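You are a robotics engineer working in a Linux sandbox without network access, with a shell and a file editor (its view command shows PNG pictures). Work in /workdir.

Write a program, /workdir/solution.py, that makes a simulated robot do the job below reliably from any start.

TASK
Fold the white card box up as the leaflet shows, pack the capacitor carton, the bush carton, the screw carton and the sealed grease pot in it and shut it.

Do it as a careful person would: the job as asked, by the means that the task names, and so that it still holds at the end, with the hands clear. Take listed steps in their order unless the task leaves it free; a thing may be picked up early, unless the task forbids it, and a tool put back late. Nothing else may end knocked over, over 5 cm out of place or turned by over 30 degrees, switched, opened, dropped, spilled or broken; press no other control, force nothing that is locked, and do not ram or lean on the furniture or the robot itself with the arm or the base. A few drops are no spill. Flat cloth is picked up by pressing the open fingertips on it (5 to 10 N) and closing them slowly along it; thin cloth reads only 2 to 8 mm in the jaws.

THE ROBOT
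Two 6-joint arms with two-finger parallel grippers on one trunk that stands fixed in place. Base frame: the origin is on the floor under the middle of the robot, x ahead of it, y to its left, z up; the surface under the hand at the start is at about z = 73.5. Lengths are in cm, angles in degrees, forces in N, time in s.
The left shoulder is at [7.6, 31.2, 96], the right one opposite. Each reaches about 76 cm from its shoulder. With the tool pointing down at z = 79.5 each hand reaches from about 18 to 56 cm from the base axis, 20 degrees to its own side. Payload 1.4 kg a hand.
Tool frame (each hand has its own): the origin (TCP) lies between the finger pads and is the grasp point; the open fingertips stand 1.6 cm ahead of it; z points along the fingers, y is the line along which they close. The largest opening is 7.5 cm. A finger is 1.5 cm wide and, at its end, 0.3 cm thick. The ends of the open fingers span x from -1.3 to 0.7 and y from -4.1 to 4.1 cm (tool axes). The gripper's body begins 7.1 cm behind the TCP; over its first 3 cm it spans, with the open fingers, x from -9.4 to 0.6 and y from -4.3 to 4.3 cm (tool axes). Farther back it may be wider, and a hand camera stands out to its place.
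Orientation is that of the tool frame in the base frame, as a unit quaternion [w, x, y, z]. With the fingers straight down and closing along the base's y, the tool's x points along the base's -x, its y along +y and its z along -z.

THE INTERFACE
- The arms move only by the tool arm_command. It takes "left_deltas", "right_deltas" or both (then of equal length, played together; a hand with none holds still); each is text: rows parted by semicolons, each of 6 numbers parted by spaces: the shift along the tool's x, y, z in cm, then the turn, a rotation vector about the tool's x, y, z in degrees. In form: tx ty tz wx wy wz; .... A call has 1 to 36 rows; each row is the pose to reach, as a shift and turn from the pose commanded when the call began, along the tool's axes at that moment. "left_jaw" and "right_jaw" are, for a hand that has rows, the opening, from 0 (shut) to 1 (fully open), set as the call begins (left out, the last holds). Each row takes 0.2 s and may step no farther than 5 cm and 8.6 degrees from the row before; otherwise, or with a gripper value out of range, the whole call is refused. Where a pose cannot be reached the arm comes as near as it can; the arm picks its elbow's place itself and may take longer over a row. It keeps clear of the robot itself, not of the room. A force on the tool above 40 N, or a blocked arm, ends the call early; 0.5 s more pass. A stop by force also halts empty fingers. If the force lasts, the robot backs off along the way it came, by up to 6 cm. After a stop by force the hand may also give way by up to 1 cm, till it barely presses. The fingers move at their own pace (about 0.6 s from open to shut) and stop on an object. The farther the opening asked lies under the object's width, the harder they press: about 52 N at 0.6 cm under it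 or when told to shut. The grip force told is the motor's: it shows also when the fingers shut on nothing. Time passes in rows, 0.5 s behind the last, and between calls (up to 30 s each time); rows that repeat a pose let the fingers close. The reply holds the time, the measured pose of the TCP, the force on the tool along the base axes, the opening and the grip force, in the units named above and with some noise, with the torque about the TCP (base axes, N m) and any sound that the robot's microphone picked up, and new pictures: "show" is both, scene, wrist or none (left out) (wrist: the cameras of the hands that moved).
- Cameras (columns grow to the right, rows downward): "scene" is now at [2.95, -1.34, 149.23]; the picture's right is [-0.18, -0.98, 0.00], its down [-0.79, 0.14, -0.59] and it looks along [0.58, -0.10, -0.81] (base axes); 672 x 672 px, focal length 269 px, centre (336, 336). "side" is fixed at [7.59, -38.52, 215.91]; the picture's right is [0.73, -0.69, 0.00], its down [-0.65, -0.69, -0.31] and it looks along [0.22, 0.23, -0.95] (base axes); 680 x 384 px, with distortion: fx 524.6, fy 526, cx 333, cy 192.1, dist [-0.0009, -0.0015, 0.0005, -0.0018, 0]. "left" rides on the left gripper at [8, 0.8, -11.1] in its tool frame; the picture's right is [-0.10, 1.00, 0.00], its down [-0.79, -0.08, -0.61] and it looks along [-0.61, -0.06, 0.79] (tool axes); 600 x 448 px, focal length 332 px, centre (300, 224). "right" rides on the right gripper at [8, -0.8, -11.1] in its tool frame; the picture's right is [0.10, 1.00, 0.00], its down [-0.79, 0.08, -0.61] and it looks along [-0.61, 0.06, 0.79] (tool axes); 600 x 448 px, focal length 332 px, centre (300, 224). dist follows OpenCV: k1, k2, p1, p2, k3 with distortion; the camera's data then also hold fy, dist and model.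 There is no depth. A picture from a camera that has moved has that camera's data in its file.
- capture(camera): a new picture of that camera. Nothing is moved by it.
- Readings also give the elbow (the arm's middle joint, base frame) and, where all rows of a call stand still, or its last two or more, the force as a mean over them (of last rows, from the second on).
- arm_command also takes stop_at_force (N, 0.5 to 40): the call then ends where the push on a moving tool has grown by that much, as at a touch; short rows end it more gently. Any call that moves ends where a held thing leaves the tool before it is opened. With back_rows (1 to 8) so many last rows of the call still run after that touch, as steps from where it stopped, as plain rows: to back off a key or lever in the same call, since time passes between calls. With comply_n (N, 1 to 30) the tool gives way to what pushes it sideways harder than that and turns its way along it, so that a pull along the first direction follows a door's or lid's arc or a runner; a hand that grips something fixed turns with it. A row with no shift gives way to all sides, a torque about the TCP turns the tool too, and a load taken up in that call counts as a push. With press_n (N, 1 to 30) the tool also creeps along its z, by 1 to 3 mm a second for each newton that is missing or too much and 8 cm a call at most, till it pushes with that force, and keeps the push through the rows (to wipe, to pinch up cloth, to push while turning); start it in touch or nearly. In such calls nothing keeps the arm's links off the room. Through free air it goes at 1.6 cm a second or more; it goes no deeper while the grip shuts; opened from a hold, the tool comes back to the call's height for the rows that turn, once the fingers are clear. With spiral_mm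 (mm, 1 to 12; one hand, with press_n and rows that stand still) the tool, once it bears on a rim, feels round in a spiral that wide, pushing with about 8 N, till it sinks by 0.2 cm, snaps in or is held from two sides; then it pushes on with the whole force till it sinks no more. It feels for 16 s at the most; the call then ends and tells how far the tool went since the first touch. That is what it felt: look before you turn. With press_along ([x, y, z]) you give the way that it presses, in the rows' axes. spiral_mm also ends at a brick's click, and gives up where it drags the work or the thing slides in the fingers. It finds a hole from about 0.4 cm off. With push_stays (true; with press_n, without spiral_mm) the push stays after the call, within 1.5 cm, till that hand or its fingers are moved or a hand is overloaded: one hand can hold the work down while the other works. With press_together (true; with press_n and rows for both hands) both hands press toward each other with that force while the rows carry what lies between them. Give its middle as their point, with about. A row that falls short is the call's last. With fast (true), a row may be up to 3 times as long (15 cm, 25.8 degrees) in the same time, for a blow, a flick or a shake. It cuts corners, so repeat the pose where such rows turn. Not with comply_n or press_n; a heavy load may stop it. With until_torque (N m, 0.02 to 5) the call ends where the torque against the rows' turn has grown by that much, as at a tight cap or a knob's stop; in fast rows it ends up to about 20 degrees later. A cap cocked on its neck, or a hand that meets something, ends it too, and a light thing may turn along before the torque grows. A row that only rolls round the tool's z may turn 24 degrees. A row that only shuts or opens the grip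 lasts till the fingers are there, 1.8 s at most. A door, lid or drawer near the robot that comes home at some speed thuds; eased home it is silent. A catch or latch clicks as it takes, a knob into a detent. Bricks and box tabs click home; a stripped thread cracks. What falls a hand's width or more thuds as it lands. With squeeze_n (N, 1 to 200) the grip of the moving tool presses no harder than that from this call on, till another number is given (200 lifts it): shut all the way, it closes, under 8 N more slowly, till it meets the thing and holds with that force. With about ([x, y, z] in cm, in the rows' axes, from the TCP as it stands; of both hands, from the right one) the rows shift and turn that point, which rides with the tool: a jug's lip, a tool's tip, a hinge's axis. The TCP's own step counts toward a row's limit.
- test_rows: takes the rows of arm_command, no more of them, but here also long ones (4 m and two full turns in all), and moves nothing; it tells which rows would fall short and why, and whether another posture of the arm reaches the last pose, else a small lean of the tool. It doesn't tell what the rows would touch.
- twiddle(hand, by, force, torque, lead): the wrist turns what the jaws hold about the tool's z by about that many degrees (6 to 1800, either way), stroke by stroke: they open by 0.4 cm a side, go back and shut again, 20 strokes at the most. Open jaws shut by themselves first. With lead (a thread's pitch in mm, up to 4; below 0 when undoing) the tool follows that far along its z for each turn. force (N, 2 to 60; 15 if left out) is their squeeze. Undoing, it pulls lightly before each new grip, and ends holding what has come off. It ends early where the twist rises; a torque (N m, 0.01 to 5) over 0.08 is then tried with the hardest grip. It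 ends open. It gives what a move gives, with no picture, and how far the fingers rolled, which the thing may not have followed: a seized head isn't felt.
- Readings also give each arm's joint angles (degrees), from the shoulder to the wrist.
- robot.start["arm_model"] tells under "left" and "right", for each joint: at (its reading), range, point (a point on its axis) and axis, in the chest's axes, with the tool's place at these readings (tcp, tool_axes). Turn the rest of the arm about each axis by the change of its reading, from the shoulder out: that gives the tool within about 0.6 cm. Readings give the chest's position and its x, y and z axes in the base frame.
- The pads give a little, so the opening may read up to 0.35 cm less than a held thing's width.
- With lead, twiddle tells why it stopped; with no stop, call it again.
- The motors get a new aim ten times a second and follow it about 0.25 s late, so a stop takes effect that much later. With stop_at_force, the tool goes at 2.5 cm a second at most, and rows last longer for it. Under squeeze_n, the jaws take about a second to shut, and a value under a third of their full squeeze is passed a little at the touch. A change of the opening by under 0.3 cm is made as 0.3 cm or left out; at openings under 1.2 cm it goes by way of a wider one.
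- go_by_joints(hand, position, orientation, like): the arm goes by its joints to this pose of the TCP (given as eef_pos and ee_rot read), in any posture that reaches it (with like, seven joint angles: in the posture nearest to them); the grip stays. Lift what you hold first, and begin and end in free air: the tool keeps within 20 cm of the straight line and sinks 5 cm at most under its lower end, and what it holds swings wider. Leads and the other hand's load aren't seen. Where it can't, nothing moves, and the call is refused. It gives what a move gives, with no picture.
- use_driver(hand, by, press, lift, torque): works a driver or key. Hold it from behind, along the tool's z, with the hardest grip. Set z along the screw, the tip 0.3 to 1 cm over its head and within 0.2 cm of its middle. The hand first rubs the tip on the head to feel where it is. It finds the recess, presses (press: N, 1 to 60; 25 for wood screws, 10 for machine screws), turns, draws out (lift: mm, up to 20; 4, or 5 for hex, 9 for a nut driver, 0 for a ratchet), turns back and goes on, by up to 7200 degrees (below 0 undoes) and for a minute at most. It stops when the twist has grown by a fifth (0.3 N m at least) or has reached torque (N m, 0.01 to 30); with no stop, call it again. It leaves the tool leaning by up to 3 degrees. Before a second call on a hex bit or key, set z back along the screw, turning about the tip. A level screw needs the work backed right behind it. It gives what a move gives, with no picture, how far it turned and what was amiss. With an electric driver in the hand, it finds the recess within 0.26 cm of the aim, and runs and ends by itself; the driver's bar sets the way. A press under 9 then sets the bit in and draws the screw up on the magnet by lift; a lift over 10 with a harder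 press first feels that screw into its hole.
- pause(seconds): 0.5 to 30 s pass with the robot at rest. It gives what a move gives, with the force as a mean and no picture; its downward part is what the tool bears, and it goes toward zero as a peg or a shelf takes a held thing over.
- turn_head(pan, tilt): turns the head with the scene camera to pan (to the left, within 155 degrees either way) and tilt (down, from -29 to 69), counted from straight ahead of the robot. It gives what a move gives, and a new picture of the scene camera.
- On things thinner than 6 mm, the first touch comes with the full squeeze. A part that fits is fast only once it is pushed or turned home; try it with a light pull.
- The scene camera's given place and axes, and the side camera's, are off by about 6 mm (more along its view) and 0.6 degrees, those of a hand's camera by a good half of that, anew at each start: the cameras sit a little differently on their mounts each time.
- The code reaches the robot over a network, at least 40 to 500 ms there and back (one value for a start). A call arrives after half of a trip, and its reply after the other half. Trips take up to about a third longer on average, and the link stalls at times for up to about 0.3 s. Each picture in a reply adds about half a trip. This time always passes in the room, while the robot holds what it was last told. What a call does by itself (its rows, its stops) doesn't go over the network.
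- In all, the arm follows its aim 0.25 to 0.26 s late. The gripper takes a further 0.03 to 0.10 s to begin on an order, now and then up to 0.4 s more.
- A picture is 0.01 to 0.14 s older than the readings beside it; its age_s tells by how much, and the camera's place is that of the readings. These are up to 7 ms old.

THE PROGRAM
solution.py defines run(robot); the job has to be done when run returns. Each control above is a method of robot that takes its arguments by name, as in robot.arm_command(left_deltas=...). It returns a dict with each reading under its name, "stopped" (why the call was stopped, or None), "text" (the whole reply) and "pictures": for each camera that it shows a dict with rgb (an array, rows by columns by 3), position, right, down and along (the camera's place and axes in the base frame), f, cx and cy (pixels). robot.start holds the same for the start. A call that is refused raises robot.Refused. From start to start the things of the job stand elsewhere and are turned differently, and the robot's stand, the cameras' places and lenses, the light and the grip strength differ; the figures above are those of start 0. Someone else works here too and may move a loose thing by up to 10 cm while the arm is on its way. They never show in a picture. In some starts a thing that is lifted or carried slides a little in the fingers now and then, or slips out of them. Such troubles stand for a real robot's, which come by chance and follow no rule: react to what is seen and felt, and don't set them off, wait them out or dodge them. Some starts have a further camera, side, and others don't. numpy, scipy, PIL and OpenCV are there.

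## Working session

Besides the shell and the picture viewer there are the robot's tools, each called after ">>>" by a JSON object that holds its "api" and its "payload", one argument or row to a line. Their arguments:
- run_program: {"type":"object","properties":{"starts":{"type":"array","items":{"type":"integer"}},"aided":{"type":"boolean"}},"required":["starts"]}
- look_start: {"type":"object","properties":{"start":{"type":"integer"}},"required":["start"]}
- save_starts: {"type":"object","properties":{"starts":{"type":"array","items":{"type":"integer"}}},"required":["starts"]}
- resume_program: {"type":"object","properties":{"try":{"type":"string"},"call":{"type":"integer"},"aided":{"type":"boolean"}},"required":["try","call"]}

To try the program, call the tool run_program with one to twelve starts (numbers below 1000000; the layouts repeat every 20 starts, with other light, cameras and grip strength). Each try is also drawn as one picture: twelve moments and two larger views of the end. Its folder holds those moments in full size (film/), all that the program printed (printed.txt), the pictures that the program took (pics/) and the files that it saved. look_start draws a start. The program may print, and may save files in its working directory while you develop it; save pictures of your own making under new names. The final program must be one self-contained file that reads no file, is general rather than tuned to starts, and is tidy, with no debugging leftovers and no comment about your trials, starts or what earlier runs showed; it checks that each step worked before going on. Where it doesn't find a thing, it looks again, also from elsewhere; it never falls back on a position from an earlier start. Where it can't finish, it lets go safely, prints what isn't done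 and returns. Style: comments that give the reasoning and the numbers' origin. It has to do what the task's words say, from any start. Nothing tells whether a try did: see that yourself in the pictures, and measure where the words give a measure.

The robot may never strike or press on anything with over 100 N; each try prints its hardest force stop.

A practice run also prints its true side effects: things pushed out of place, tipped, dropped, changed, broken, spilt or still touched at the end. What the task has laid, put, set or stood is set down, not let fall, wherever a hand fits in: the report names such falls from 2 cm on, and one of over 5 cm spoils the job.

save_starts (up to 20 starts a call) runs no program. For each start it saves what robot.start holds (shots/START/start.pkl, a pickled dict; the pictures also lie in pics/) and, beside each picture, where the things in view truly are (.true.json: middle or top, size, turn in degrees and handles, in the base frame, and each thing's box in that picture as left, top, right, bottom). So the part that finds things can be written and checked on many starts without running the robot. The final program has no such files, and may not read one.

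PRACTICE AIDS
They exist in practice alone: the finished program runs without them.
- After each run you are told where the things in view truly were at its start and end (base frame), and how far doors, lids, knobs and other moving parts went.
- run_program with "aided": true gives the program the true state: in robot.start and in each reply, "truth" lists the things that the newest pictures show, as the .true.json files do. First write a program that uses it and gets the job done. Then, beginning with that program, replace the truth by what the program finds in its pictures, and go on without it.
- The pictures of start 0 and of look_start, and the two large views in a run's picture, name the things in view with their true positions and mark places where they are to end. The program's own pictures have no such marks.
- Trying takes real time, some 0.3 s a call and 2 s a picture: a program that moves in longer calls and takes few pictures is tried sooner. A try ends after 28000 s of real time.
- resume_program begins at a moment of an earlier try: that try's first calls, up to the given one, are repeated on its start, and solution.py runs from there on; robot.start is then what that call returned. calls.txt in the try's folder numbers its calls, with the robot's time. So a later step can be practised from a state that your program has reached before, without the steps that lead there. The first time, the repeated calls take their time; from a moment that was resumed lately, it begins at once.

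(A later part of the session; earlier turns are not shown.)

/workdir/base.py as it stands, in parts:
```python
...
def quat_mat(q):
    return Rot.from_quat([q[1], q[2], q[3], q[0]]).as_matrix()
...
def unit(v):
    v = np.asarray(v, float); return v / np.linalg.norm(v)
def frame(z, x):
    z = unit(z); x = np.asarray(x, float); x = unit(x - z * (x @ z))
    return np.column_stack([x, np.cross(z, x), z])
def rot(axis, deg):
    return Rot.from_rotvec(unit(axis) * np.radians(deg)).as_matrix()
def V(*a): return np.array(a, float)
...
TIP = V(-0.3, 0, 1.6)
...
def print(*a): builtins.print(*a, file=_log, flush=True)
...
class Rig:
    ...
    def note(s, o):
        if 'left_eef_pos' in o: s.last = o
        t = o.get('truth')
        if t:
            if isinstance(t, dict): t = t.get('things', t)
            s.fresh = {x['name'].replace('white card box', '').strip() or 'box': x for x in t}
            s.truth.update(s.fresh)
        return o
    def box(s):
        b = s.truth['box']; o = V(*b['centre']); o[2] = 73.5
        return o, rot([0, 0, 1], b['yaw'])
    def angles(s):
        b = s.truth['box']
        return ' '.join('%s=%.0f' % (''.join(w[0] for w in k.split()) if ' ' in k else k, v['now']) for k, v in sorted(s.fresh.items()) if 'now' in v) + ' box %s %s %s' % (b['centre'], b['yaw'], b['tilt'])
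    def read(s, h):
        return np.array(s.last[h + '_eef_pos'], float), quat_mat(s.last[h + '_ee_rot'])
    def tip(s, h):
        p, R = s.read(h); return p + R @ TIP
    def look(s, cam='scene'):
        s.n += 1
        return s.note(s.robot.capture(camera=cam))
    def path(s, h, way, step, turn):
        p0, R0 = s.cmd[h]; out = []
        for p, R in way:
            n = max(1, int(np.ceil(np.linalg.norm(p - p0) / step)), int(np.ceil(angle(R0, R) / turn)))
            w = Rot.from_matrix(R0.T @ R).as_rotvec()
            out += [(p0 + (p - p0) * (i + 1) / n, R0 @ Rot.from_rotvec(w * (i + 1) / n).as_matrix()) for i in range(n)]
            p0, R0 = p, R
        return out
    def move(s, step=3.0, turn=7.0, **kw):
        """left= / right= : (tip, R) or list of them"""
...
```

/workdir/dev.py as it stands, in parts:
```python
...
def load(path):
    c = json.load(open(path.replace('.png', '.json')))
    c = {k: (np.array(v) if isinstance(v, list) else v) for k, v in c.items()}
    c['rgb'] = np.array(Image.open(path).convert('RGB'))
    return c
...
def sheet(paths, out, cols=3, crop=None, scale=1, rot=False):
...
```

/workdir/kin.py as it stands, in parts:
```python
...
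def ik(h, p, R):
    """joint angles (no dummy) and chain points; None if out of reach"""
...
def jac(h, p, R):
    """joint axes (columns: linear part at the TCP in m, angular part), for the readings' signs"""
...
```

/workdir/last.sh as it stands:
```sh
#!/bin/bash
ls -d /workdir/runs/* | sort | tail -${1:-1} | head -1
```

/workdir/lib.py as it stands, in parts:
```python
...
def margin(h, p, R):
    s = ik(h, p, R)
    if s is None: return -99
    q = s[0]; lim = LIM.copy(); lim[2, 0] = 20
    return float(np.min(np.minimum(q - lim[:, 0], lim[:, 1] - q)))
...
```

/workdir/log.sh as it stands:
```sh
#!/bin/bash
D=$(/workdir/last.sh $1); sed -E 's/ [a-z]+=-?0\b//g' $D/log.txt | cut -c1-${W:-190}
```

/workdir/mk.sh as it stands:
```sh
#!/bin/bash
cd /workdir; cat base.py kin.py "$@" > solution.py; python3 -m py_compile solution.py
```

```bash
cd /workdir; ./log.sh
```

```text
2  in [-7.69 -0.15  1.72] out [-15.19  -0.15   1.75] F [1.93 0.73 1.8 ] T [ 0.05 -0.02 -0.03] 7.5 0.1 box [40.6, -18.4, 73.6] -178.0 0
3 down in [-7.57  0.03  0.82] out [-15.07   0.07   0.83] F [ 1.27 -0.94  1.5 ] T [ 0.04 -0.01 -0.06] 7.5 0.1 box [40.6, -18.4, 73.6] -178.0 0
4 down in [-7.58  0.02  0.64] out [-15.08   0.06   0.65] F [-0.31 -0.19  0.5 ] T [ 0.05 -0.03 -0.02] 7.5 0.1 box [40.6, -18.4, 73.6] -178.0 0
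5 down in [-7.59  0.06  0.46] out [-15.09   0.09   0.49] F [-5.85 -1.4   2.9 ] T [-0.04 -0.18 -0.05] 7.5 0.0 box [40.6, -18.4, 73.6] -178.0 0
6 down in [-7.61  0.11  0.41] out [-15.11   0.15   0.42] F [2.8 0.  4.4] T [ 0.02 -0.12  0.01] 7.5 0.1 box [40.6, -18.4, 73.6] -178.0 0
7 down in [-7.6   0.11  0.36] out [-15.1    0.15   0.37] F [3.93 0.86 6.  ] T [ 0.   -0.2  -0.01] 7.5 0.2 box [40.6, -18.4, 73.6] -178.0 0
8 down in [-7.54  0.11  0.32] out [-15.04   0.14   0.32] F [-0.41 -0.39  8.8 ] T [ 0.04 -0.32  0.01] 7.5 0.0 box [40.6, -18.4, 73.6] -178.0 0
9 down in [-7.53  0.12  0.28] out [-15.03   0.16   0.28] F [ 0.27 -0.81 11.9 ] T [-0.02 -0.47  0.  ] 7.5 0.0 box [40.6, -18.4, 73.6] -178.0 0
10 down in [-7.53  0.13  0.21] out [-15.03   0.17   0.21] F [-2.27 -2.02 14.8 ] T [-0.05 -0.6   0.04] 7.5 0.0 box [40.6, -18.4, 73.6] -178.0 0
11 down in [-7.48  0.07  0.21] out [-14.98   0.09   0.2 ] F [ 0.21  0.19 16.8 ] T [-0.05 -0.61  0.02] 7.5 0.1 box [40.6, -18.4, 73.6] -178.0 0
12 down in [-7.46  0.06  0.16] out [-14.96   0.08   0.15] F [-0.59  0.42 20.1 ] T [-0.05 -0.72  0.08] 7.5 0.0 box [40.6, -18.4, 73.6] -178.0 0
14 shut in [-8.22  0.14  0.16] out [-13.18   0.2    0.15] F [-1.47 -1.85 21.5 ] T [ 0.11 -0.25  0.  ] 4.96 6.1 box [40.7, -18.4, 73.6] -178.0 0
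15 3 in [-8.45  0.1   0.14] out [-11.86   0.15   0.32] F [-0.52 -0.58 21.4 ] T [-0.05 -0.44 -0.04] 3.42 0.0 box [40.8, -18.4, 73.6] -178.0 0
16 6 in [-8.55  0.13  0.12] out [-10.47   0.15   0.34] F [ 1.53 -2.05 21.8 ] T [-0.03 -0.34 -0.07] 1.94 0.0 box [40.9, -18.4, 73.6] -178.0 0
17 10 in [-8.81  0.07  0.13] out [-8.81  0.07  0.13] F [ 2.69 -0.29 20.8 ] T [ 0.07 -0.07 -0.03] 0.0 17.1 box [41.1, -18.4, 73.6] -178.0 0
18 15 in [-8.76  0.07  0.12] out [-8.76  0.07  0.12] F [ 3.27 -0.91 20.9 ] T [-0.02 -0.07 -0.07] 0.0 17.6 box [41.1, -18.4, 73.6] -178.0 0
19 20 in [-8.78  0.08  0.11] out [-8.78  0.08  0.11] F [ 5.91  0.19 20.8 ] T [-0.03 -0.1   0.01] 0.0 17.0 box [41.1, -18.4, 73.6] -178.0 0
20 30 in [-9.08  0.03  0.2 ] out [-9.08  0.03  0.2 ] F [ 4.67 -0.86 12.8 ] T [ 0.01 -0.04 -0.02] 0.0 17.3 box [41.4, -18.4, 73.6] -179.0 0
21 40 in [-9.02 -0.19  0.26] out [-9.02 -0.19  0.26] F [-2.78  0.7   5.  ] T [0.   0.02 0.01] 0.0 17.8 box [41.5, -18.4, 73.6] -178.0 0
22 open in [-8.74 -0.09 -0.02] out [-13.4   -0.06   5.73] F [ 3.46  1.78 17.1 ] T [-0.   -0.31  0.04] 7.4 0.2 box [41.4, -18.4, 73.6] -178.0 0
23 up in [-5.58  0.14  7.88] out [-11.32   0.09  12.72] F [-0.53 -0.78 -4.3 ] T [ 0.03  0.12 -0.03] 7.5 0.1 box [40.4, -18.5, 73.6] -177.0 0
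24 later in [-5.62  0.12  7.99] out [-11.35   0.06  12.83] F [-2.56 -1.71 -2.1 ] T [0.06 0.03 0.  ] 7.5 0.0 box [40.4, -18.5, 73.6] -177.0 0
```

```bash
cd /workdir; cat > sh.py <<'EOF'
import sys, glob, os
from dev import *
# usage: sh.py run cam first last [cols] [scale] [crop l t r b]
a = sys.argv
run = a[1] if a[1] != '-' else sorted(glob.glob('runs/*'))[-1]
fs = [f for f in sorted(glob.glob(f'{run}/pics/*.png')) if any(c in os.path.basename(f) for c in a[2].split(',')) and int(a[3]) <= int(os.path.basename(f)[:3]) <= int(a[4])]
print([os.path.basename(f)[:-4] for f in fs])
sheet(fs, 'tmp/a.png', cols=int(a[5]) if len(a) > 5 else 3, scale=float(a[6]) if len(a) > 6 else .6, crop=tuple(map(int, a[7:11])) if len(a) > 7 else None)
EOF
python3 sh.py - right 2 15 2 0.8
```

```text
['002_right', '015_right']
```

View /workdir/tmp/a.png

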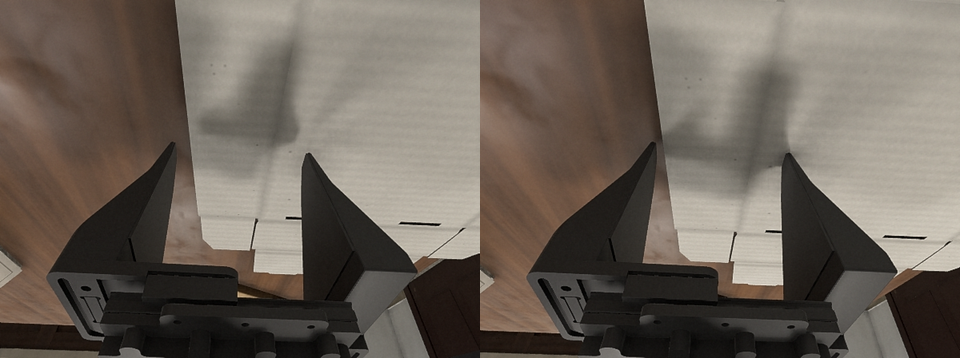

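```bash
cd /workdir; cat > exp/e7.py <<'EOF'
def run(robot):
    r = Rig(robot); o, B = r.box(); X, Y, Z = B.T
    W = lambda *a: o + B @ V(*a)
    h = 'right'
    R0 = frame(-Z - np.tan(np.radians(10)) * Y, Y)
    sg = np.sign(R0[:, 1] @ X)           # +y finger is the inner one if sg > 0
    def pose(px, pz, th, gap):
        R = rot(Y, th) @ R0
        return (W(px, 0, pz) - sg * R[:, 1] * gap / 2, R)
    def say(t=''):
        p, R = r.read(h); g = r.last[h + '_opening']
        print(r.n, t, 'in', B.T @ (r.tip(h) + sg * R[:, 1] * g / 2 - o), 'out', B.T @ (r.tip(h) - sg * R[:, 1] * g / 2 - o), 'F', B.T @ V(*r.last[h + '_ft_force']), 'T', B.T @ V(*r.last[h + '_wrist_torque']), g, r.last[h + '_gripper_force'], r.angles())
    x = -7.9
    r.move(right=pose(x, 12, 0, 7.5), right_jaw=1)
    r.move(right=pose(x, 1.5, 0, 7.5)); say()
    z = 0.3
    for i in range(12):
        z -= 0.3
        r.move(right=pose(x, z, 0, 7.5), step=.3); say('down')
        if r.last['right_ft_force'][2] > 20: break
    th = 0
    for i in range(16):
        th -= 1
        r.move(right=pose(x, z, th, 7.5), step=.3); say('level %d' % th)
        if -(B.T @ V(*r.last[h + '_wrist_torque']))[1] < .015 * r.last['right_ft_force'][2]: break
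    r.look('right')
    r.move(right=[pose(x, z, th, 6.6)] * 8, right_jaw=0, squeeze_n=10, show='wrist'); say('shut')
    for d in (3, 6, 9, 12, 15, 20, 30, 40):
        g = r.last[h + '_opening']
        r.move(right=pose(x, z, th + d, g), turn=2, show='wrist'); say(th + d)
    r.move(right=[pose(x, z, th + d, g)] * 5, right_jaw=1, show='wrist'); say('open')
    r.move(right=pose(-5.6, 8, 40, 7.5), show='wrist'); say('up')
    r.note(robot.pause(seconds=10)); r.look('right'); say('later')
EOF
./mk.sh exp/e7.py
```

```text
(no output)
```

>>> {"api": "run_program", "payload": {
  "starts": [8],
  "aided": true
}}

```text
start 8: the program ran to its end; ended at 41 s after 24 calls; force stops 0; side effects: none; picture: runs/013_start8/film.png
truly, at the start (base frame, cm): white card box middle [40.6, -18.4, 73.6], turned -178.0 degrees; capacitor carton middle [55.3, 15.7, 75.8], turned -123.0 degrees; white card box inside top [40.6, -18.6, 73.8], turned -178.0 degrees; bush carton middle [46.4, 13.2, 75.7], turned -123.0 degrees; screw carton middle [46.1, 21.8, 75.6], turned -123.0 degrees; sealed grease pot middle [38.1, 18.7, 75.7], turned -123.0 degrees; white card box right front ear middle [28.4, -7.6, 73.6], turned to -0.0 degrees (shut 90.0, open 0.0); white card box right side middle [28.8, -18.9, 73.6], turned to -0.0 degrees (shut 90.0, open 0.0); white card box front wall middle [40.2, -7.1, 73.6], turned to -0.0 degrees (shut 90.0, open 0.0); white card box wall top middle [40.1, -4.1, 73.6], turned to -0.0 degrees (shut 90.0, open 0.0); white card box inner wall middle [40.0, -1.2, 73.6], turned to -0.0 degrees (shut 90.0, open 0.0); white card box right back ear middle [29.2, -30.1, 73.6], turned to 0.0 degrees (shut 90.0, open 0.0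); white card box back wall middle [41.0, -29.8, 73.6], turned to -0.0 degrees (shut 90.0, open 0.0); white card box left front ear middle [52.0, -6.8, 73.6], turned to -0.0 degrees (shut 90.0, open 0.0); white card box left side middle [52.4, -18.0, 73.6], turned to 0.0 degrees (shut 90.0, open 0.0); white card box right lid wing middle [30.6, -41.3, 73.6], turned to 0.0 degrees (shut 90.0, open 0.0)
truly, at the end (base frame, cm): white card box middle [41.0, -18.6, 73.7], turned -178.0 degrees; capacitor carton middle [55.3, 15.7, 75.8], turned -123.0 degrees; white card box inside top [41.0, -18.7, 73.8], turned -178.0 degrees; bush carton middle [46.4, 13.2, 75.7], turned -123.0 degrees; screw carton middle [46.1, 21.8, 75.6], turned -123.0 degrees; sealed grease pot middle [38.1, 18.7, 75.7], turned -123.0 degrees; white card box left side middle [52.8, -18.1, 73.7], turned to 0.1 degrees (shut 90.0, open 0.0); white card box left back ear middle [53.2, -29.4, 73.7], turned to 0.0 degrees (shut 90.0, open 0.0); white card box back wall middle [41.4, -29.9, 73.6], turned to -0.0 degrees (shut 90.0, open 0.0); white card box left front ear middle [52.3, -6.9, 73.7], turned to 0.0 degrees (shut 90.0, open 0.0); white card box front wall middle [40.5, -7.2, 73.7], turned to -0.0 degrees (shut 90.0, open 0.0); white card box wall top middle [40.4, -4.2, 73.6], turned to 0.0 degrees (shut 90.0, open 0.0); white card box right side middle [29.1, -19.0, 73.7], turned to 0.0 degrees (shut 90.0, open 0.0); white card box inner wall middle [40.3, -1.3, 73.6], turned to 0.0 degrees (shut 90.0, open 0.0); white card box right back ear middle [29.6, -30.2, 73.7], turned to 0.0 degrees (shut 90.0, open 0.0); white card box left lid wing middle [52.6, -40.6, 73.7], turned to 0.0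 degrees (shut 90.0, open 0.0)
truly, parts that move: white card box right front ear turns from 90 (shut) to 0 (open) degrees: -0 at the start, -0 to -0 on the way, 0 at the end; white card box right side turns from 90 (shut) to 0 (open) degrees: -0 at the start, -0 to -0 on the way, 0 at the end; white card box front wall turns from 90 (shut) to 0 (open) degrees: -0 at the start, -0 to -0 on the way, -0 at the end; white card box wall top turns from 90 (shut) to 0 (open) degrees: -0 at the start, -0 to -0 on the way, 0 at the end; white card box inner wall turns from 90 (shut) to 0 (open) degrees: -0 at the start, -0 to -0 on the way, 0 at the end; white card box right back ear turns from 90 (shut) to 0 (open) degrees: 0 at the start, 0 to 0 on the way, 0 at the end; white card box back wall turns from 90 (shut) to 0 (open) degrees: -0 at the start, -0 to -0 on the way, -0 at the end; white card box left front ear turns from 90 (shut) to 0 (open) degrees: -0 at the start, -0 to -0 on the way, 0 at the end
```

```bash
cd /workdir; ./log.sh
```

```text
2  in [-7.97 -0.12  1.64] out [-15.47  -0.12   1.67] F [0.22 0.49 1.6 ] T [-0.01 -0.06 -0.02] 7.5 0.1 box [40.6, -18.4, 73.6] -178.0 0
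3 down in [-7.87  0.    0.38] out [-15.37   0.02   0.39] F [0.11 0.4  5.2 ] T [ 0.   -0.17 -0.02] 7.5 0.1 box [40.6, -18.4, 73.6] -178.0 0
4 down in [-7.83  0.04  0.32] out [-15.33   0.06   0.33] F [-0.11 -0.3   8.4 ] T [-0.02 -0.27  0.01] 7.5 0.0 box [40.6, -18.4, 73.6] -178.0 0
5 down in [-7.8   0.11  0.25] out [-15.3    0.13   0.25] F [-3.53 -0.78 13.5 ] T [-0.03 -0.58  0.01] 7.5 0.0 box [40.6, -18.4, 73.6] -178.0 0
6 down in [-7.79  0.11  0.21] out [-15.29   0.13   0.2 ] F [ 2.3  -0.08 15.4 ] T [-0.01 -0.51 -0.02] 7.5 0.1 box [40.6, -18.4, 73.6] -178.0 0
7 down in [-7.77  0.13  0.16] out [-15.27   0.17   0.15] F [ 1.87 -0.77 20.5 ] T [-0.06 -0.67 -0.02] 7.5 0.1 box [40.6, -18.4, 73.6] -178.0 0
8 level -1 in [-7.79  0.11  0.15] out [-15.29   0.16   0.  ] F [ 2.25  1.32 19.6 ] T [ 0.01 -0.66 -0.04] 7.5 0.1 box [40.6, -18.4, 73.6] -178.0 0
9 level -2 in [-7.77  0.12  0.15] out [-15.26   0.16  -0.11] F [ 2.07 -0.87 20.7 ] T [-0.02 -0.7  -0.04] 7.5 0.0 box [40.6, -18.4, 73.6] -178.0 0
10 level -3 in [-7.81  0.14  0.18] out [-15.26   0.19  -0.2 ] F [ 7.05 -1.65 19.7 ] T [ 0.08  0.8  -0.02] 7.46 0.0 box [40.6, -18.4, 73.7] -178.0 0
12 shut in [-8.06  0.1   0.12] out [-14.62   0.14  -0.16] F [-0.08  0.6  21.1 ] T [ 0.02 -0.59  0.  ] 6.56 13.0 box [40.7, -18.4, 73.6] -178.0 0
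13 0 in [-8.04 -0.05  0.13] out [-14.6   -0.02   0.16] F [-4.73 -0.64 21.9 ] T [-0.09 -0.84 -0.02] 6.56 12.8 ls=4 box [40.7, -18.4, 73.6] -178.0 0
14 3 in [-8.05 -0.01  0.12] out [-14.58   0.03   0.47] F [-3.62 -0.57 21.  ] T [-0.07 -0.88  0.04] 6.54 11.7 ls=7 box [40.7, -18.4, 73.6] -178.0 0
15 6 in [-8.06  0.04  0.14] out [-14.55   0.07   0.86] F [-1.42 -0.55 23.  ] T [-0.05 -1.04 -0.03] 6.53 11.4 ls=11 box [40.7, -18.4, 73.6] -178.0 0
16 9 in [-8.07  0.06  0.13] out [-14.48   0.1    1.14] F [-1.32 -0.65 22.9 ] T [-0.09 -1.14 -0.02] 6.49 9.1 ls=14 box [40.7, -18.4, 73.6] -178.0 0
17 12 in [-8.67  0.14  0.14] out [-11.95   0.18   0.73] F [ 8.11  0.02 22.3 ] T [-0.09 -0.41  0.  ] 3.33 0.7 box [41.1, -18.4, 73.6] -178.0 0
18 17 in [-9.1   0.1   0.17] out [-10.32   0.11   0.56] F [ 3.86 -1.24 20.1 ] T [ 0.02 -0.25 -0.03] 1.28 0.2 box [41.5, -18.4, 73.6] -179.0 0
19 27 in [-9.57  0.04  0.19] out [-9.57  0.04  0.19] F [ 6.5  -0.03 14.6 ] T [-0.01 -0.06  0.01] 0.0 38.2 box [41.9, -18.4, 73.6] -179.0 0
20 37 in [-9.47 -0.21  0.28] out [-9.47 -0.21  0.28] F [-3.22 -0.39  6.3 ] T [ 0.04 -0.    0.  ] 0.0 37.6 box [41.9, -18.4, 73.6] -179.0 0
21 open in [-9.21 -0.09 -0.02] out [-14.19  -0.11   5.46] F [ 3.73  0.77 17.9 ] T [ 0.05 -0.28  0.07] 7.4 0.0 box [41.9, -18.4, 73.6] -179.0 0
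22 up in [-5.77  0.03  8.05] out [-11.5   0.   12.9] F [-1.98  0.67  0.5 ] T [-0.04 -0.06  0.01] 7.5 0.0 box [41.0, -18.6, 73.7] -178.0 0
23 later in [-5.76  0.01  8.07] out [-11.49  -0.02  12.92] F [-1.35  1.45 -1.  ] T [-0.01  0.04  0.03] 7.5 0.1 box [41.0, -18.6, 73.7] -178.0 0
```

```bash
cd /workdir; python3 - <<'EOF'
s=open('exp/e7.py').read()
s=s.replace("[2] > 20: break","[2] > 26: break").replace("z = 0.3\n","z = -0.9\n").replace("x = -7.9","x = -7.7")
a=s.index("    r.look('right')\n    r.move(right=[pose")
s=s[:a]+'''    r.move(right=[pose(x-.3, z, th, 6.7)] * 8, right_jaw=0, squeeze_n=22, show='wrist'); say('shut')
    for d in (8, 16, 22, 28, 34, 40, 50):
        g = r.last[h + '_opening']
        r.move(right=pose(x-.3, z, th + d, g), turn=4, show='wrist'); say(th + d)
    r.move(right=[pose(x, z, th + d, g)] * 5, right_jaw=1, show='wrist'); say('open')
    r.move(right=pose(-5.6, 8, 40, 7.5), show='wrist'); say('up')
    r.note(robot.pause(seconds=10)); r.look('right'); say('later')
'''
open('exp/e7.py','w').write(s)
EOF
./mk.sh exp/e7.py
```

```text
(no output)
```

>>> {"api": "run_program", "payload": {
  "starts": [8],
  "aided": true
}}

```text
start 8: the program ran to its end; ended at 36 s after 19 calls; force stops 0; side effects: none; picture: runs/014_start8/film.png
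truly, at the start (base frame, cm): white card box middle [40.6, -18.4, 73.6], turned -178.0 degrees; capacitor carton middle [55.3, 15.7, 75.8], turned -123.0 degrees; white card box inside top [40.6, -18.6, 73.8], turned -178.0 degrees; bush carton middle [46.4, 13.2, 75.7], turned -123.0 degrees; screw carton middle [46.1, 21.8, 75.6], turned -123.0 degrees; sealed grease pot middle [38.1, 18.7, 75.7], turned -123.0 degrees; white card box right front ear middle [28.4, -7.6, 73.6], turned to -0.0 degrees (shut 90.0, open 0.0); white card box right side middle [28.8, -18.9, 73.6], turned to -0.0 degrees (shut 90.0, open 0.0); white card box front wall middle [40.2, -7.1, 73.6], turned to -0.0 degrees (shut 90.0, open 0.0); white card box wall top middle [40.1, -4.1, 73.6], turned to -0.0 degrees (shut 90.0, open 0.0); white card box inner wall middle [40.0, -1.2, 73.6], turned to -0.0 degrees (shut 90.0, open 0.0); white card box right back ear middle [29.2, -30.1, 73.6], turned to 0.0 degrees (shut 90.0, open 0.0); white card box back wall middle [41.0, -29.8, 73.6], turned to -0.0 degrees (shut 90.0, open 0.0); white card box left front ear middle [52.0, -6.8, 73.6], turned to -0.0 degrees (shut 90.0, open 0.0); white card box left side middle [52.4, -18.0, 73.6], turned to 0.0 degrees (shut 90.0, open 0.0); white card box right lid wing middle [30.6, -41.3, 73.6], turned to 0.0 degrees (shut 90.0, open 0.0)
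truly, at the end (base frame, cm): white card box middle [39.8, -18.7, 73.7], turned -176.0 degrees; capacitor carton middle [55.3, 15.7, 75.8], turned -123.0 degrees; white card box inside top [39.8, -18.8, 73.8], turned -176.0 degrees; bush carton middle [46.4, 13.2, 75.7], turned -123.0 degrees; screw carton middle [46.1, 21.8, 75.6], turned -123.0 degrees; sealed grease pot middle [38.1, 18.7, 75.7], turned -123.0 degrees; white card box left side middle [51.6, -17.9, 73.9], turned to 6.0 degrees (shut 90.0, open 0.0); white card box left back ear middle [52.3, -29.1, 73.9], turned to 0.0 degrees (shut 90.0, open 0.0); white card box left front ear middle [50.9, -6.7, 73.9], turned to 0.0 degrees (shut 90.0, open 0.0); white card box back wall middle [40.6, -30.0, 73.6], turned to 0.0 degrees (shut 90.0, open 0.0); white card box front wall middle [39.1, -7.4, 73.7], turned to -0.0 degrees (shut 90.0, open 0.0); white card box wall top middle [38.9, -4.4, 73.6], turned to 0.0 degrees (shut 90.0, open 0.0); white card box right side middle [28.0, -19.4, 73.7], turned to -0.0 degrees (shut 90.0, open 0.0); white card box inner wall middle [38.7, -1.4, 73.6], turned to 0.0 degrees (shut 90.0, open 0.0); white card box left lid wing middle [52.0, -40.4, 73.7], turned to 0.0 degrees (shut 90.0, open 0.0); white card box right back ear middle [28.8, -30.7, 73.7], turned to 0.0 degrees (shut 90.0, open 0.0)
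truly, parts that move: white card box right front ear turns from 90 (shut) to 0 (open) degrees: -0 at the start, -0 to -0 on the way, -0 at the end; white card box right side turns from 90 (shut) to 0 (open) degrees: -0 at the start, -0 to -0 on the way, -0 at the end; white card box front wall turns from 90 (shut) to 0 (open) degrees: -0 at the start, -0 to -0 on the way, -0 at the end; white card box wall top turns from 90 (shut) to 0 (open) degrees: -0 at the start, -0 to -0 on the way, 0 at the end; white card box inner wall turns from 90 (shut) to 0 (open) degrees: -0 at the start, -0 to -0 on the way, 0 at the end; white card box right back ear turns from 90 (shut) to 0 (open) degrees: 0 at the start, 0 to 0 on the way, 0 at the end; white card box back wall turns from 90 (shut) to 0 (open) degrees: -0 at the start, -0 to 0.1 on the way, 0 at the end; white card box left front ear turns from 90 (shut) to 0 (open) degrees: -0 at the start, -0 to -0 on the way, 0 at the end
```

```bash
cd /workdir; ./log.sh
```

```text
2  in [-7.81 -0.17  1.69] out [-15.31  -0.18   1.7 ] F [1.03 0.76 1.6 ] T [-0.01 -0.05  0.01] 7.5 0.1 box [40.6, -18.4, 73.6] -178.0 0
3 down in [-7.57  0.09  0.14] out [-15.07   0.1    0.09] F [ 1.32  0.55 20.3 ] T [-0.1  -0.69  0.04] 7.5 0.1 box [40.6, -18.4, 73.6] -178.0 0
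4 down in [-7.46  0.11  0.05] out [-14.96   0.15  -0.02] F [-2.13 -0.93 24.7 ] T [-0.12 -0.88  0.08] 7.5 0.0 box [40.6, -18.4, 73.6] -178.0 0
5 down in [-7.35  0.18 -0.05] out [-14.85   0.21  -0.16] F [ 0.28 -0.61 27.  ] T [-0.07 -0.95  0.07] 7.5 0.1 box [40.6, -18.4, 73.6] -178.0 0
6 level -1 in [-7.39  0.18 -0.04] out [-14.88   0.22  -0.23] F [-0.23 -0.89 26.5 ] T [-0.07 -0.91 -0.01] 7.5 0.1 box [40.6, -18.4, 73.6] -178.0 0
7 level -2 in [-7.43  0.17 -0.04] out [-14.92   0.22  -0.38] F [ 2.37 -0.98 28.1 ] T [-0.02 -0.1   0.08] 7.5 0.0 box [40.6, -18.4, 73.6] -178.0 0
8 shut in [-7.55  0.17 -0.05] out [-14.49   0.22  -0.35] F [-3.24 -0.99 27.1 ] T [-0.06 -0.97  0.04] 6.94 19.6 ls=1 box [40.8, -18.4, 73.6] -178.0 0
9 6 in [-7.54  0.12 -0.11] out [-14.4    0.16   0.5 ] F [-0.89  0.23 30.3 ] T [-0.11 -1.23  0.07] 6.89 20.0 ls=11 box [40.8, -18.4, 73.6] -178.0 0
10 14 in [-8.28  0.19 -0.22] out [-14.31   0.25   1.29] F [ 4.65 -1.56 30.8 ] T [ 0.12 -1.24  0.  ] 6.22 12.2 ls=21 box [40.8, -18.4, 73.6] -178.0 0
11 20 in [-9.35  0.13 -0.13] out [-13.47   0.15   1.47] F [ 6.66 -1.13 27.5 ] T [ 0.07 -0.68 -0.09] 4.42 0.0 ls=6 box [40.9, -18.4, 73.6] -178.0 0
12 26 in [-10.39   0.05   0.15] out [-12.04   0.05   1.07] F [11.04 -1.89 20.1 ] T [ 0.02 -0.1  -0.09] 1.89 0.1 ls=6 box [41.7, -18.4, 73.6] -179.0 0
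13 32 in [-10.66  -0.14   0.24] out [-10.66  -0.14   0.24] F [-0.61 -0.18  6.7 ] T [ 0.06  0.03 -0.1 ] 0.0 28.0 ls=6 box [42.1, -18.3, 73.6] -179.0 0
14 38 in [-10.07  -0.27   0.21] out [-10.07  -0.27   0.21] F [-1.65  1.36  7.1 ] T [-0.03  0.06  0.  ] 0.0 28.6 ls=6 box [41.6, -18.4, 73.6] -178.0 0
15 48 in [-9.57 -0.26  0.21] out [-9.57 -0.26  0.21] F [-2.19  0.28  6.3 ] T [ 0.01  0.08 -0.05] 0.0 28.4 ls=6 box [41.6, -18.4, 73.6] -178.0 0
16 open in [-9.33 -0.14 -0.06] out [-12.98  -0.04   6.38] F [ 1.65  1.34 11.2 ] T [ 0.04 -0.04 -0.05] 7.4 0.1 ls=6 box [41.6, -18.4, 73.6] -178.0 0
17 up in [-5.38  0.07  8.04] out [-11.11   0.02  12.87] F [-0.43 -0.79 -4.7 ] T [-0.01  0.08 -0.03] 7.5 0.1 ls=6 box [39.8, -18.7, 73.7] -176.0 0
18 later in [-5.42  0.06  8.06] out [-11.15   0.03  12.91] F [-0.26 -1.59 -0.8 ] T [ 0.03 -0.   -0.02] 7.5 0.0 ls=6 box [39.8, -18.7, 73.7] -176.0 0
```

```bash
cd /workdir
cat >> kin.py <<'EOF'
STIFF = V(350, 350, 350, 12, 12, 12)
def loaded(h, tip, R, F, at=None, M=(0, 0, 0)):
    """the pose to command so that the hand, standing at (tip, R), pushes with F at the point at"""
    p = tip - R @ TIP; at = tip if at is None else at
    q, (S, E, J4, Wp) = ik(h, p, R); sg = 1 if h == 'right' else -1
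    az = np.radians(q[0] * sg); n = V(-np.sin(az), np.cos(az), 0)
    axes = [V(0, 0, 1), n, n, n, np.cross(n, unit(Wp - J4)), R[:, 2]]
    pts = [V(6, -30 * sg, 96), S, E, J4, Wp, Wp]
    for a, c, k in list(zip(axes, pts, STIFF))[::-1]:
        Q = rot(a, np.degrees(a @ (np.cross((at - c) / 100, F) + M) / k))
        tip, R = c + Q @ (tip - c), Q @ R
    return tip, R
EOF
cat > exp/e8.py <<'EOF'
def run(robot):
    r = Rig(robot); o, B = r.box(); X, Y, Z = B.T
    W = lambda *a: o + B @ V(*a)
    h = 'right'
    R0 = frame(-Z - np.tan(np.radians(10)) * Y, Y)
    sg = np.sign(R0[:, 1] @ X)           # +y finger is the inner one if sg > 0
    def pose(P, th, gap, F=0, Fx=0):
        R = rot(Y, th) @ R0
        return loaded(h, P - sg * R[:, 1] * gap / 2, R, -F * Z + Fx * X, P)
    def inner():
        p, R = r.read(h); return r.tip(h) + sg * R[:, 1] * r.last[h + '_opening'] / 2
    def say(t=''):
        p, R = r.read(h); g = r.last[h + '_opening']
        print(r.n, t, 'in', B.T @ (inner() - o), 'th %.1f' % np.degrees(np.arcsin(-sg * R[2, 1])), 'F', B.T @ V(*r.last[h + '_ft_force']), 'Ty %.2f' % (Y @ V(*r.last[h + '_wrist_torque'])), g, r.last[h + '_gripper_force'], r.angles())
    P = W(-7.9, 0, .45)
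    r.move(right=pose(P + 12 * Z, 0, 7.5), right_jaw=1)
    r.move(right=pose(P + Z, 0, 7.5)); say()
    r.move(right=pose(P, 0, 7.5, 28), step=.4); say('down')
    th = 0
    for i in range(16):
        th -= 1
        r.move(right=pose(P, th, 7.5, 28), step=.3); say('level %d' % th)
        if -(Y @ V(*r.last[h + '_wrist_torque'])) < .015 * r.last['right_ft_force'][2]: break
    g = 6.8
    for k in range(4):
        r.move(right=[pose(P, th, g, 28, 4)] * 7, right_jaw=0, squeeze_n=16, show='wrist'); say('shut')
        for d in (10, 20, 30):
            g = r.last[h + '_opening']; P[:2] = inner()[:2]
            r.move(right=pose(P, th + d, g, 28, 4), turn=4, show='wrist'); say(th + d)
        g = min(7.5, r.last[h + '_opening'] + 1.5); P[:2] = inner()[:2]
        r.move(right=[pose(P, th + d, g, 20)] * 2 + [pose(P, th + d / 2, g, 20), pose(P, th + 1, g, 20)], right_jaw=g / 7.5, show='wrist'); say('back')
        g -= 2
EOF
./mk.sh exp/e8.py
```

```text
(no output)
```

>>> {"api": "run_program", "payload": {
  "starts": [8],
  "aided": true
}}

```text
start 8: the program ran to its end; ended at 42 s after 27 calls; force stops 1, the hardest at 40 N; side effects: kitbox left side is still touched; picture: runs/015_start8/film.png
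truly, at the start (base frame, cm): white card box middle [40.6, -18.4, 73.6], turned -178.0 degrees; capacitor carton middle [55.3, 15.7, 75.8], turned -123.0 degrees; white card box inside top [40.6, -18.6, 73.8], turned -178.0 degrees; bush carton middle [46.4, 13.2, 75.7], turned -123.0 degrees; screw carton middle [46.1, 21.8, 75.6], turned -123.0 degrees; sealed grease pot middle [38.1, 18.7, 75.7], turned -123.0 degrees; white card box right front ear middle [28.4, -7.6, 73.6], turned to -0.0 degrees (shut 90.0, open 0.0); white card box right side middle [28.8, -18.9, 73.6], turned to -0.0 degrees (shut 90.0, open 0.0); white card box front wall middle [40.2, -7.1, 73.6], turned to -0.0 degrees (shut 90.0, open 0.0); white card box wall top middle [40.1, -4.1, 73.6], turned to -0.0 degrees (shut 90.0, open 0.0); white card box inner wall middle [40.0, -1.2, 73.6], turned to -0.0 degrees (shut 90.0, open 0.0); white card box right back ear middle [29.2, -30.1, 73.6], turned to 0.0 degrees (shut 90.0, open 0.0); white card box back wall middle [41.0, -29.8, 73.6], turned to -0.0 degrees (shut 90.0, open 0.0); white card box left front ear middle [52.0, -6.8, 73.6], turned to -0.0 degrees (shut 90.0, open 0.0); white card box left side middle [52.4, -18.0, 73.6], turned to 0.0 degrees (shut 90.0, open 0.0); white card box right lid wing middle [30.6, -41.3, 73.6], turned to 0.0 degrees (shut 90.0, open 0.0)
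truly, at the end (base frame, cm): white card box middle [24.4, -25.8, 73.7], turned -146.0 degrees; capacitor carton middle [55.3, 15.7, 75.8], turned -123.0 degrees; white card box inside top [24.5, -25.9, 73.8], turned -146.0 degrees; bush carton middle [46.4, 13.2, 75.7], turned -123.0 degrees; screw carton middle [46.1, 21.8, 75.6], turned -123.0 degrees; sealed grease pot middle [38.1, 18.7, 75.7], turned -123.0 degrees; white card box left side middle [34.2, -19.2, 73.6], turned to 0.2 degrees (shut 90.0, open 0.0); white card box left back ear middle [40.5, -28.5, 73.7], turned to 0.3 degrees (shut 90.0, open 0.0); white card box left front ear middle [28.0, -9.8, 73.7], turned to 0.1 degrees (shut 90.0, open 0.0); white card box back wall middle [30.7, -35.2, 73.7], turned to 0.0 degrees (shut 90.0, open 0.0); white card box front wall middle [18.1, -16.4, 73.7], turned to 0.1 degrees (shut 90.0, open 0.0); white card box wall top middle [16.4, -13.9, 73.7], turned to -0.0 degrees (shut 90.0, open 0.0); white card box left lid wing middle [45.9, -38.4, 73.7], turned to 0.2 degrees (shut 90.0, open 0.0); white card box inner wall middle [14.8, -11.4, 73.7], turned to -0.0 degrees (shut 90.0, open 0.0); white card box right side middle [14.6, -32.4, 73.7], turned to 0.0 degrees (shut 90.0, open 0.0); white card box lid middle [36.7, -44.1, 73.7], turned to -0.0 degrees (shut 90.0, open 0.0)
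truly, parts that move: white card box right front ear turns from 90 (shut) to 0 (open) degrees: -0 at the start, -0 to -0 on the way, -0 at the end; white card box right side turns from 90 (shut) to 0 (open) degrees: -0 at the start, -0 to -0 on the way, 0 at the end; white card box front wall turns from 90 (shut) to 0 (open) degrees: -0 at the start, -0 to 0.2 on the way, 0.1 at the end; white card box wall top turns from 90 (shut) to 0 (open) degrees: -0 at the start, -0 to -0 on the way, -0 at the end; white card box inner wall turns from 90 (shut) to 0 (open) degrees: -0 at the start, -0 to -0 on the way, -0 at the end; white card box right back ear turns from 90 (shut) to 0 (open) degrees: 0 at the start, 0 to 0 on the way, 0 at the end; white card box back wall turns from 90 (shut) to 0 (open) degrees: -0 at the start, -0 to -0 on the way, 0 at the end; white card box left front ear turns from 90 (shut) to 0 (open) degrees: -0 at the start, -0 to 0.1 on the way, 0.1 at the end
```

```bash
cd /workdir; ./log.sh
```

```text
2  in [-8.04 -0.12  1.66] th 0.1 F [-0.9   0.03  1.8 ] Ty -0.07 7.5 0.1 box [40.6, -18.4, 73.6] -178.0 0
3 down in [-8.07  0.01  0.07] th 0.4 F [ 2.32  0.62 25.1 ] Ty -0.88 7.5 0.1 box [40.6, -18.4, 73.6] -178.0 0
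4 level -1 in [-8.08  0.01  0.08] th -0.4 F [ 3.31  0.28 24.7 ] Ty -0.83 7.5 0.0 box [40.6, -18.4, 73.6] -178.0 0
5 level -2 in [-8.08  0.06  0.08] th -1.4 F [ 2.68 -0.59 24.7 ] Ty -0.87 7.5 0.1 box [40.6, -18.4, 73.6] -178.0 0
6 level -3 in [-8.1   0.06  0.07] th -2.1 F [ 3.09 -0.21 25.2 ] Ty -0.88 7.5 0.1 box [40.6, -18.4, 73.6] -178.0 0
7 level -4 in [-8.21  0.06  0.1 ] th -3.0 F [10.49 -0.47 27.8 ] Ty 1.01 7.41 0.0 box [40.7, -18.4, 73.7] -178.0 0
8 shut in [-8.32  0.06 -0.06] th -3.2 F [ 0.26 -1.11 25.8 ] Ty -0.25 6.17 13.1 box [40.9, -18.4, 73.6] -178.0 0
9 6 in [-7.96 -0.11 -0.03] th 5.6 F [-6.94 -0.96 22.1 ] Ty -0.59 6.14 15.2 ls=11 box [40.9, -18.4, 73.6] -178.0 0
10 16 in [-7.6  -0.1  -0.09] th 13.1 F [-5.45 -1.31 17.1 ] Ty -0.20 3.77 0.0 ls=3 box [40.4, -18.5, 73.6] -178.0 0
11 26 in [-6.88 -0.05 -0.24] th 21.3 F [-4.02 -0.36 18.8 ] Ty 0.35 0.42 0.1 ls=3 box [39.9, -18.5, 73.6] -178.0 0
12 back in [-7.15 -0.04  0.21] th -2.1 F [ 4.56 -1.26 18.4 ] Ty 0.28 1.89 0.1 box [39.4, -18.6, 73.7] -177.0 0
13 shut in [-7.46 -0.09 -0.05] th -2.5 F [-2.72 -0.51 20.1 ] Ty 0.28 0.0 40.8 ls=1 box [39.2, -18.6, 73.7] -177.0 0
14 6 in [-6.33 -0.04 -0.09] th 3.6 F [-6.85 -1.26 20.5 ] Ty 0.14 0.0 40.5 ls=1 box [38.2, -18.1, 73.7] 179.0 0
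15 16 in [-5.11  0.1  -0.22] th 13.3 F [-9.13 -0.78 19.8 ] Ty 0.15 0.0 40.4 ls=1 box [37.1, -18.5, 73.7] 180.0 0
16 26 in [-3.11  0.11 -0.64] th 21.3 F [-8.35 -1.21 19.1 ] Ty 0.19 0.0 40.8 ls=2 box [35.4, -18.6, 73.7] -179.0 0
   ! 17 stopped in row 3 (right hand): the force on the tool passed its limit at 40 N (the readings are from after the stop); the commanded pose is now the measured one ['stopped in row 3 (r
17 back in [-4.09 -0.08  0.39] th 26.4 F [ 1.2  -0.14  3.8 ] Ty 0.05 1.48 0.1 ls=3 box [34.9, -18.6, 73.6] -179.0 0
18 shut in [-2.97  0.14 -0.47] th -4.1 F [-3.62 -0.57 26.6 ] Ty 0.40 0.0 0.2 box [34.7, -18.8, 73.7] -178.0 0
19 6 in [-2.91  0.   -0.37] th 5.2 F [-10.34  -0.94  22.  ] Ty 0.21 0.0 0.1 box [34.7, -18.8, 73.7] -178.0 0
20 16 in [-0.38  0.28 -0.56] th 9.9 F [-7.54 -0.94 28.9 ] Ty 0.25 0.0 0.0 box [32.5, -21.7, 73.7] -162.0 0
21 26 in [ 2.03  1.03 -0.57] th 20.1 F [-10.47   1.07  19.6 ] Ty 0.25 0.0 0.0 box [31.1, -24.9, 73.7] -146.0 0
22 back in [2.82 1.56 0.12] th -4.6 F [ 1.96 -1.07 25.7 ] Ty 0.35 1.48 0.1 box [29.3, -25.0, 73.7] -149.0 0
23 shut in [ 2.27  1.44 -0.12] th -4.2 F [-4.21 -0.15 24.1 ] Ty 0.38 0.09 6.2 box [29.1, -25.0, 73.7] -149.0 0
24 6 in [ 2.45  1.45 -0.06] th 5.1 F [-9.32 -0.38 21.1 ] Ty 0.19 0.0 0.0 box [29.0, -25.1, 73.7] -149.0 0
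25 16 in [ 4.02  1.5  -0.19] th 12.2 F [-10.28   0.76  18.8 ] Ty 0.14 0.0 0.1 box [27.7, -25.2, 73.7] -148.0 0
26 26 in [ 6.19  1.61 -0.47] th 20.4 F [-8.88  0.71 17.9 ] Ty 0.34 0.0 0.1 box [26.0, -25.4, 73.7] -148.0 0
27 back in [6.99 1.66 0.31] th -5.1 F [ 2.38 -3.59 23.7 ] Ty 0.34 1.48 0.1 box [24.4, -25.8, 73.7] -146.0 0
```

```bash
cd /workdir; cat > mklib.sh <<'EOF'
#!/bin/bash
cd /workdir; (sed -e "/^_log = /d" -e "/^def print/d" base.py; cat kin.py) > lib.py
EOF
chmod +x mklib.sh; ./mklib.sh; cat > tmp/stiff.py <<'EOF'
exec(open('lib.py').read())
import glob
rows=[]
for run in ('012','013','014','015'):
    D=pickle.load(open(glob.glob(f'runs/{run}*/data.pkl')[0],'rb'))
    for n,cmd,o in D:
        if o['stopped']: continue
        h='right'
        p,R=np.array(o[h+'_eef_pos']),quat_mat(o[h+'_ee_rot'])
        q,J=jac(h,p,R); qc=ik(h,*cmd[h])[0]
        tau=-J.T@np.r_[o[h+'_ft_force'],o[h+'_wrist_torque']]
        rows.append(np.r_[np.radians(qc-q),tau])
        if run=='015' and n<13: print(n,np.degrees(rows[-1][:6]),tau, np.array(o[h+'_joint angles']), q)
A=np.array(rows)
for j in range(6):
    c=np.polyfit(A[:,j],A[:,6+j],1); print(j+1,c,np.std(A[:,6+j]-np.polyval(c,A[:,j])),np.ptp(A[:,6+j]))
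EOF
python3 tmp/stiff.py
```

```text
1 [-0.1   0.16 -0.14 -0.06 -0.26 -0.22] [ 0.22 -1.93 -3.46 -2.83  0.03 -0.53] [ 15.7  50.7   0.   54.7  72.3  80.6 -75.9] [ 15.67  50.59  54.68  72.39  80.55 -76.01]
2 [-0.22 -0.2   0.89 -0.63 -0.37 -0.51] [ 0.14  0.92  0.65  0.14 -0.05 -0.01] [ 15.8  57.4   0.   67.3  52.9  80.6 -75.9] [ 15.78  57.43  67.19  52.96  80.65 -75.73]
3 [-0.    1.62  0.64 -3.77 -0.08 -0.71] [ 0.02 10.16  4.18 -1.38 -0.06 -0.21] [ 15.6  58.5   0.   68.9  49.8  80.4 -76.4] [ 15.57  58.55  68.82  49.87  80.4  -76.39]
4 [-0.07  1.8   0.33 -4.1  -0.16 -0.87] [-0.19  9.84  3.78 -1.65 -0.02 -0.29] [ 15.6  59.5   0.   67.   51.5  80.4 -76.4] [ 15.54  59.54  66.96  51.57  80.35 -76.41]
5 [ 0.05  1.9   0.14 -4.56  0.1  -0.93] [-0.55  9.96  3.95 -1.6   0.08 -0.29] [ 15.3  60.7   0.   64.9  53.4  80.  -76.5] [ 15.33  60.66  64.92  53.43  79.95 -76.53]
6 [ 0.01  2.18 -0.37 -4.68  0.05 -1.09] [-0.4  10.09  3.87 -1.8   0.09 -0.33] [ 15.3  61.6   0.   63.3  54.8  79.9 -76.5] [ 15.29  61.64  63.1   55.    79.85 -76.56]
7 [-0.11  2.09 -0.13 -5.41 -0.26 -1.39] [-1.32 11.62  3.87 -1.88 -0.15 -0.28] [ 15.4  63.    0.   60.5  57.1  80.1 -76.4] [ 15.32  63.05  60.44  57.22  80.02 -76.45]
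8 [-0.    2.25 -0.33  0.05 -0.87 -0.23] [-0.51 11.51  5.5  -0.58  0.03 -0.14] [ 15.4  62.1   0.   62.8  56.   79.7 -76.6] [ 15.38  62.04  62.77  56.08  79.72 -76.66]
9 [-0.17  1.83  0.48  5.18 -1.37  0.75] [ 0.22 10.82  7.37  1.66 -0.26  0.32] [ 16.4  51.9   0.   81.9  38.3  81.5 -75.8] [ 16.39  51.82  81.99  38.33  81.53 -75.88]
10 [-0.1   1.6   0.47  8.88 -1.8   2.05] [-0.07  8.35  6.3   2.06 -0.32  0.4 ] [ 17.8  43.7   0.   99.2  21.9  83.8 -75.3] [ 17.76  43.66  99.26  21.88  83.7  -75.41]
11 [-0.26  1.45  0.62 13.75 -2.93  2.84] [ 0.19  8.78  6.59  2.8  -0.78  0.6 ] [ 19.8  37.4   0.  116.8   2.7  86.9 -74.4] [ 19.79  37.4  116.71   2.84  86.76 -74.43]
12 [-0.17  1.34  0.1  -0.72 -0.94 -0.14] [-0.98  7.18  2.65 -0.92  0.05 -0.19] [ 16.6  53.    0.   79.6  47.1  80.2 -75.5] [ 16.64  52.95  79.65  47.02  80.17 -75.52]
1 [76.48 -0.12] 0.5194864469614539 2.9077899999999994
2 [290.25   0.98] 2.3013004652927394 14.55602480238632
3 [212.79   2.27] 2.0644467137531075 12.921072000548564
4 [16.07 -0.14] 0.7624124419759175 6.785188251108243
5 [16.11  0.04] 0.15311205463262287 1.7600314355061932
6 [12.7  -0.03] 0.13584371651044463 1.5014386136701328
```

```bash
cd /workdir; cat > tmp/reach.py <<'EOF'
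exec(open('lib.py').read())
Z=V(0,0,1)
def best(h,P,out,leans):
    # P crease point, out = outward direction; lean>0 = body inward
    e=np.cross(out,Z); res=(-99,)
    for s in (1,-1):
        for psi in range(-45,46,15):
            R0=frame(-Z+np.tan(np.radians(psi))*e,s*e)
            m=99
            for l in leans:
                R=rot(e,l)@R0
                t=P+rot(e,l)@out*3
                m=min(m,margin(h,t-R@TIP,R))
            res=max(res,(m,s,psi))
    return res
for yaw in (180,150,210):
  B=rot(Z,yaw)
  for name,c,out in (('near',(9.15,0),(1,0)),('far',(-9.15,0),(-1,0)),('nwing',(8.75,23),(1,0)),('fwing',(-8.75,23),(-1,0)),('flap',(0,30.3),(0,1))):
    print(yaw,name)
    for y in (0,-12,-24):
        line=''
        for x in (30,36,42,48):
            P=V(x,y,73.8)+B@V(*c,0)
            line+=' | '+' '.join('%s%4.0f/%3d'%(h[0],b[0],b[2]) if len(b)>1 and b[0]>-50 else '%s  --    '%h[0] for h in ('left','right') for b in [best(h,P,B@V(*out,0),(0,15,30))])
        print('  y',y,line)
EOF
python3 tmp/reach.py 2>&1 | head -24
```

```text
180 near
  y 0  | l  47/-15 r  47/ 15 | l  40/-30 r  40/ 30 | l  45/-30 r  45/ 30 | l  36/-45 r  36/ 45
  y -12  | l  49/-30 r  35/  0 | l  48/-30 r  31/  0 | l  41/-30 r  34/ 30 | l  38/-45 r  35/ 45
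  y -24  | l  50/-45 r  33/-30 | l  46/-45 r  32/ 45 | l  32/-45 r  31/ 30 | l -43/-45 r  21/ 30
180 far
  y 0  | l  51/ 30 r  51/-30 | l  54/ 30 r  54/-30 | l  40/ 45 r  40/-45 | l  --     r  --    
  y -12  | l  56/ 45 r  46/  0 | l  42/ 45 r  47/-15 | l -10/ 45 r  42/-30 | l  --     r  --    
  y -24  | l  19/ 45 r  43/ 15 | l -24/ 45 r  41/  0 | l  --     r  34/-15 | l  --     r  --    
180 nwing
  y 0  | l  49/-45 r  32/-30 | l  46/-45 r  31/ 45 | l  35/-45 r  32/ 30 | l -41/-45 r  22/ 30
  y -12  | l  --     r  33/ 30 | l  --     r  35/-45 | l  --     r  30/-30 | l  --     r  20/-30
  y -24  | l  --     r  33/  0 | l  --     r  31/  0 | l  --     r  35/-30 | l  --     r  33/-45
180 fwing
  y 0  | l  28/ 45 r  44/ 15 | l -24/ 45 r  43/  0 | l  --     r  36/-15 | l  --     r  --    
  y -12  | l  --     r  41/-15 | l  --     r  40/  0 | l  --     r  33/  0 | l  --     r  --    
  y -24  | l  --     r  48/  0 | l  --     r  48/ 15 | l  --     r  43/ 30 | l  --     r   7/ 45
180 flap
  y 0  | l  --     r  43/  0 | l  --     r  53/  0 | l  --     r  57/-15 | l  --     r  57/-15
  y -12  | l  --     r  43/ 15 | l  --     r  54/  0 | l  --     r  55/-15 | l  --     r  60/-15
  y -24  | l  --     r  50/  0 | l  --     r  48/-15 | l  --     r  57/-15 | l  --     r  63/-30
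150 near
  y 0  | l  32/-45 r  58/ 15 | l  30/-45 r  56/ 15 | l  16/-45 r  53/ 30 | l  -2/-30 r  51/ 30
  y -12  | l  36/-45 r  51/  0 | l  28/-45 r  43/ 15 | l  16/-45 r  51/ 15 | l  --     r  47/ 30
  y -24  | l  36/-45 r  37/-15 | l  -1/-45 r  39/  0 | l  --     r  37/ 15 | l  --     r  39/ 30
```

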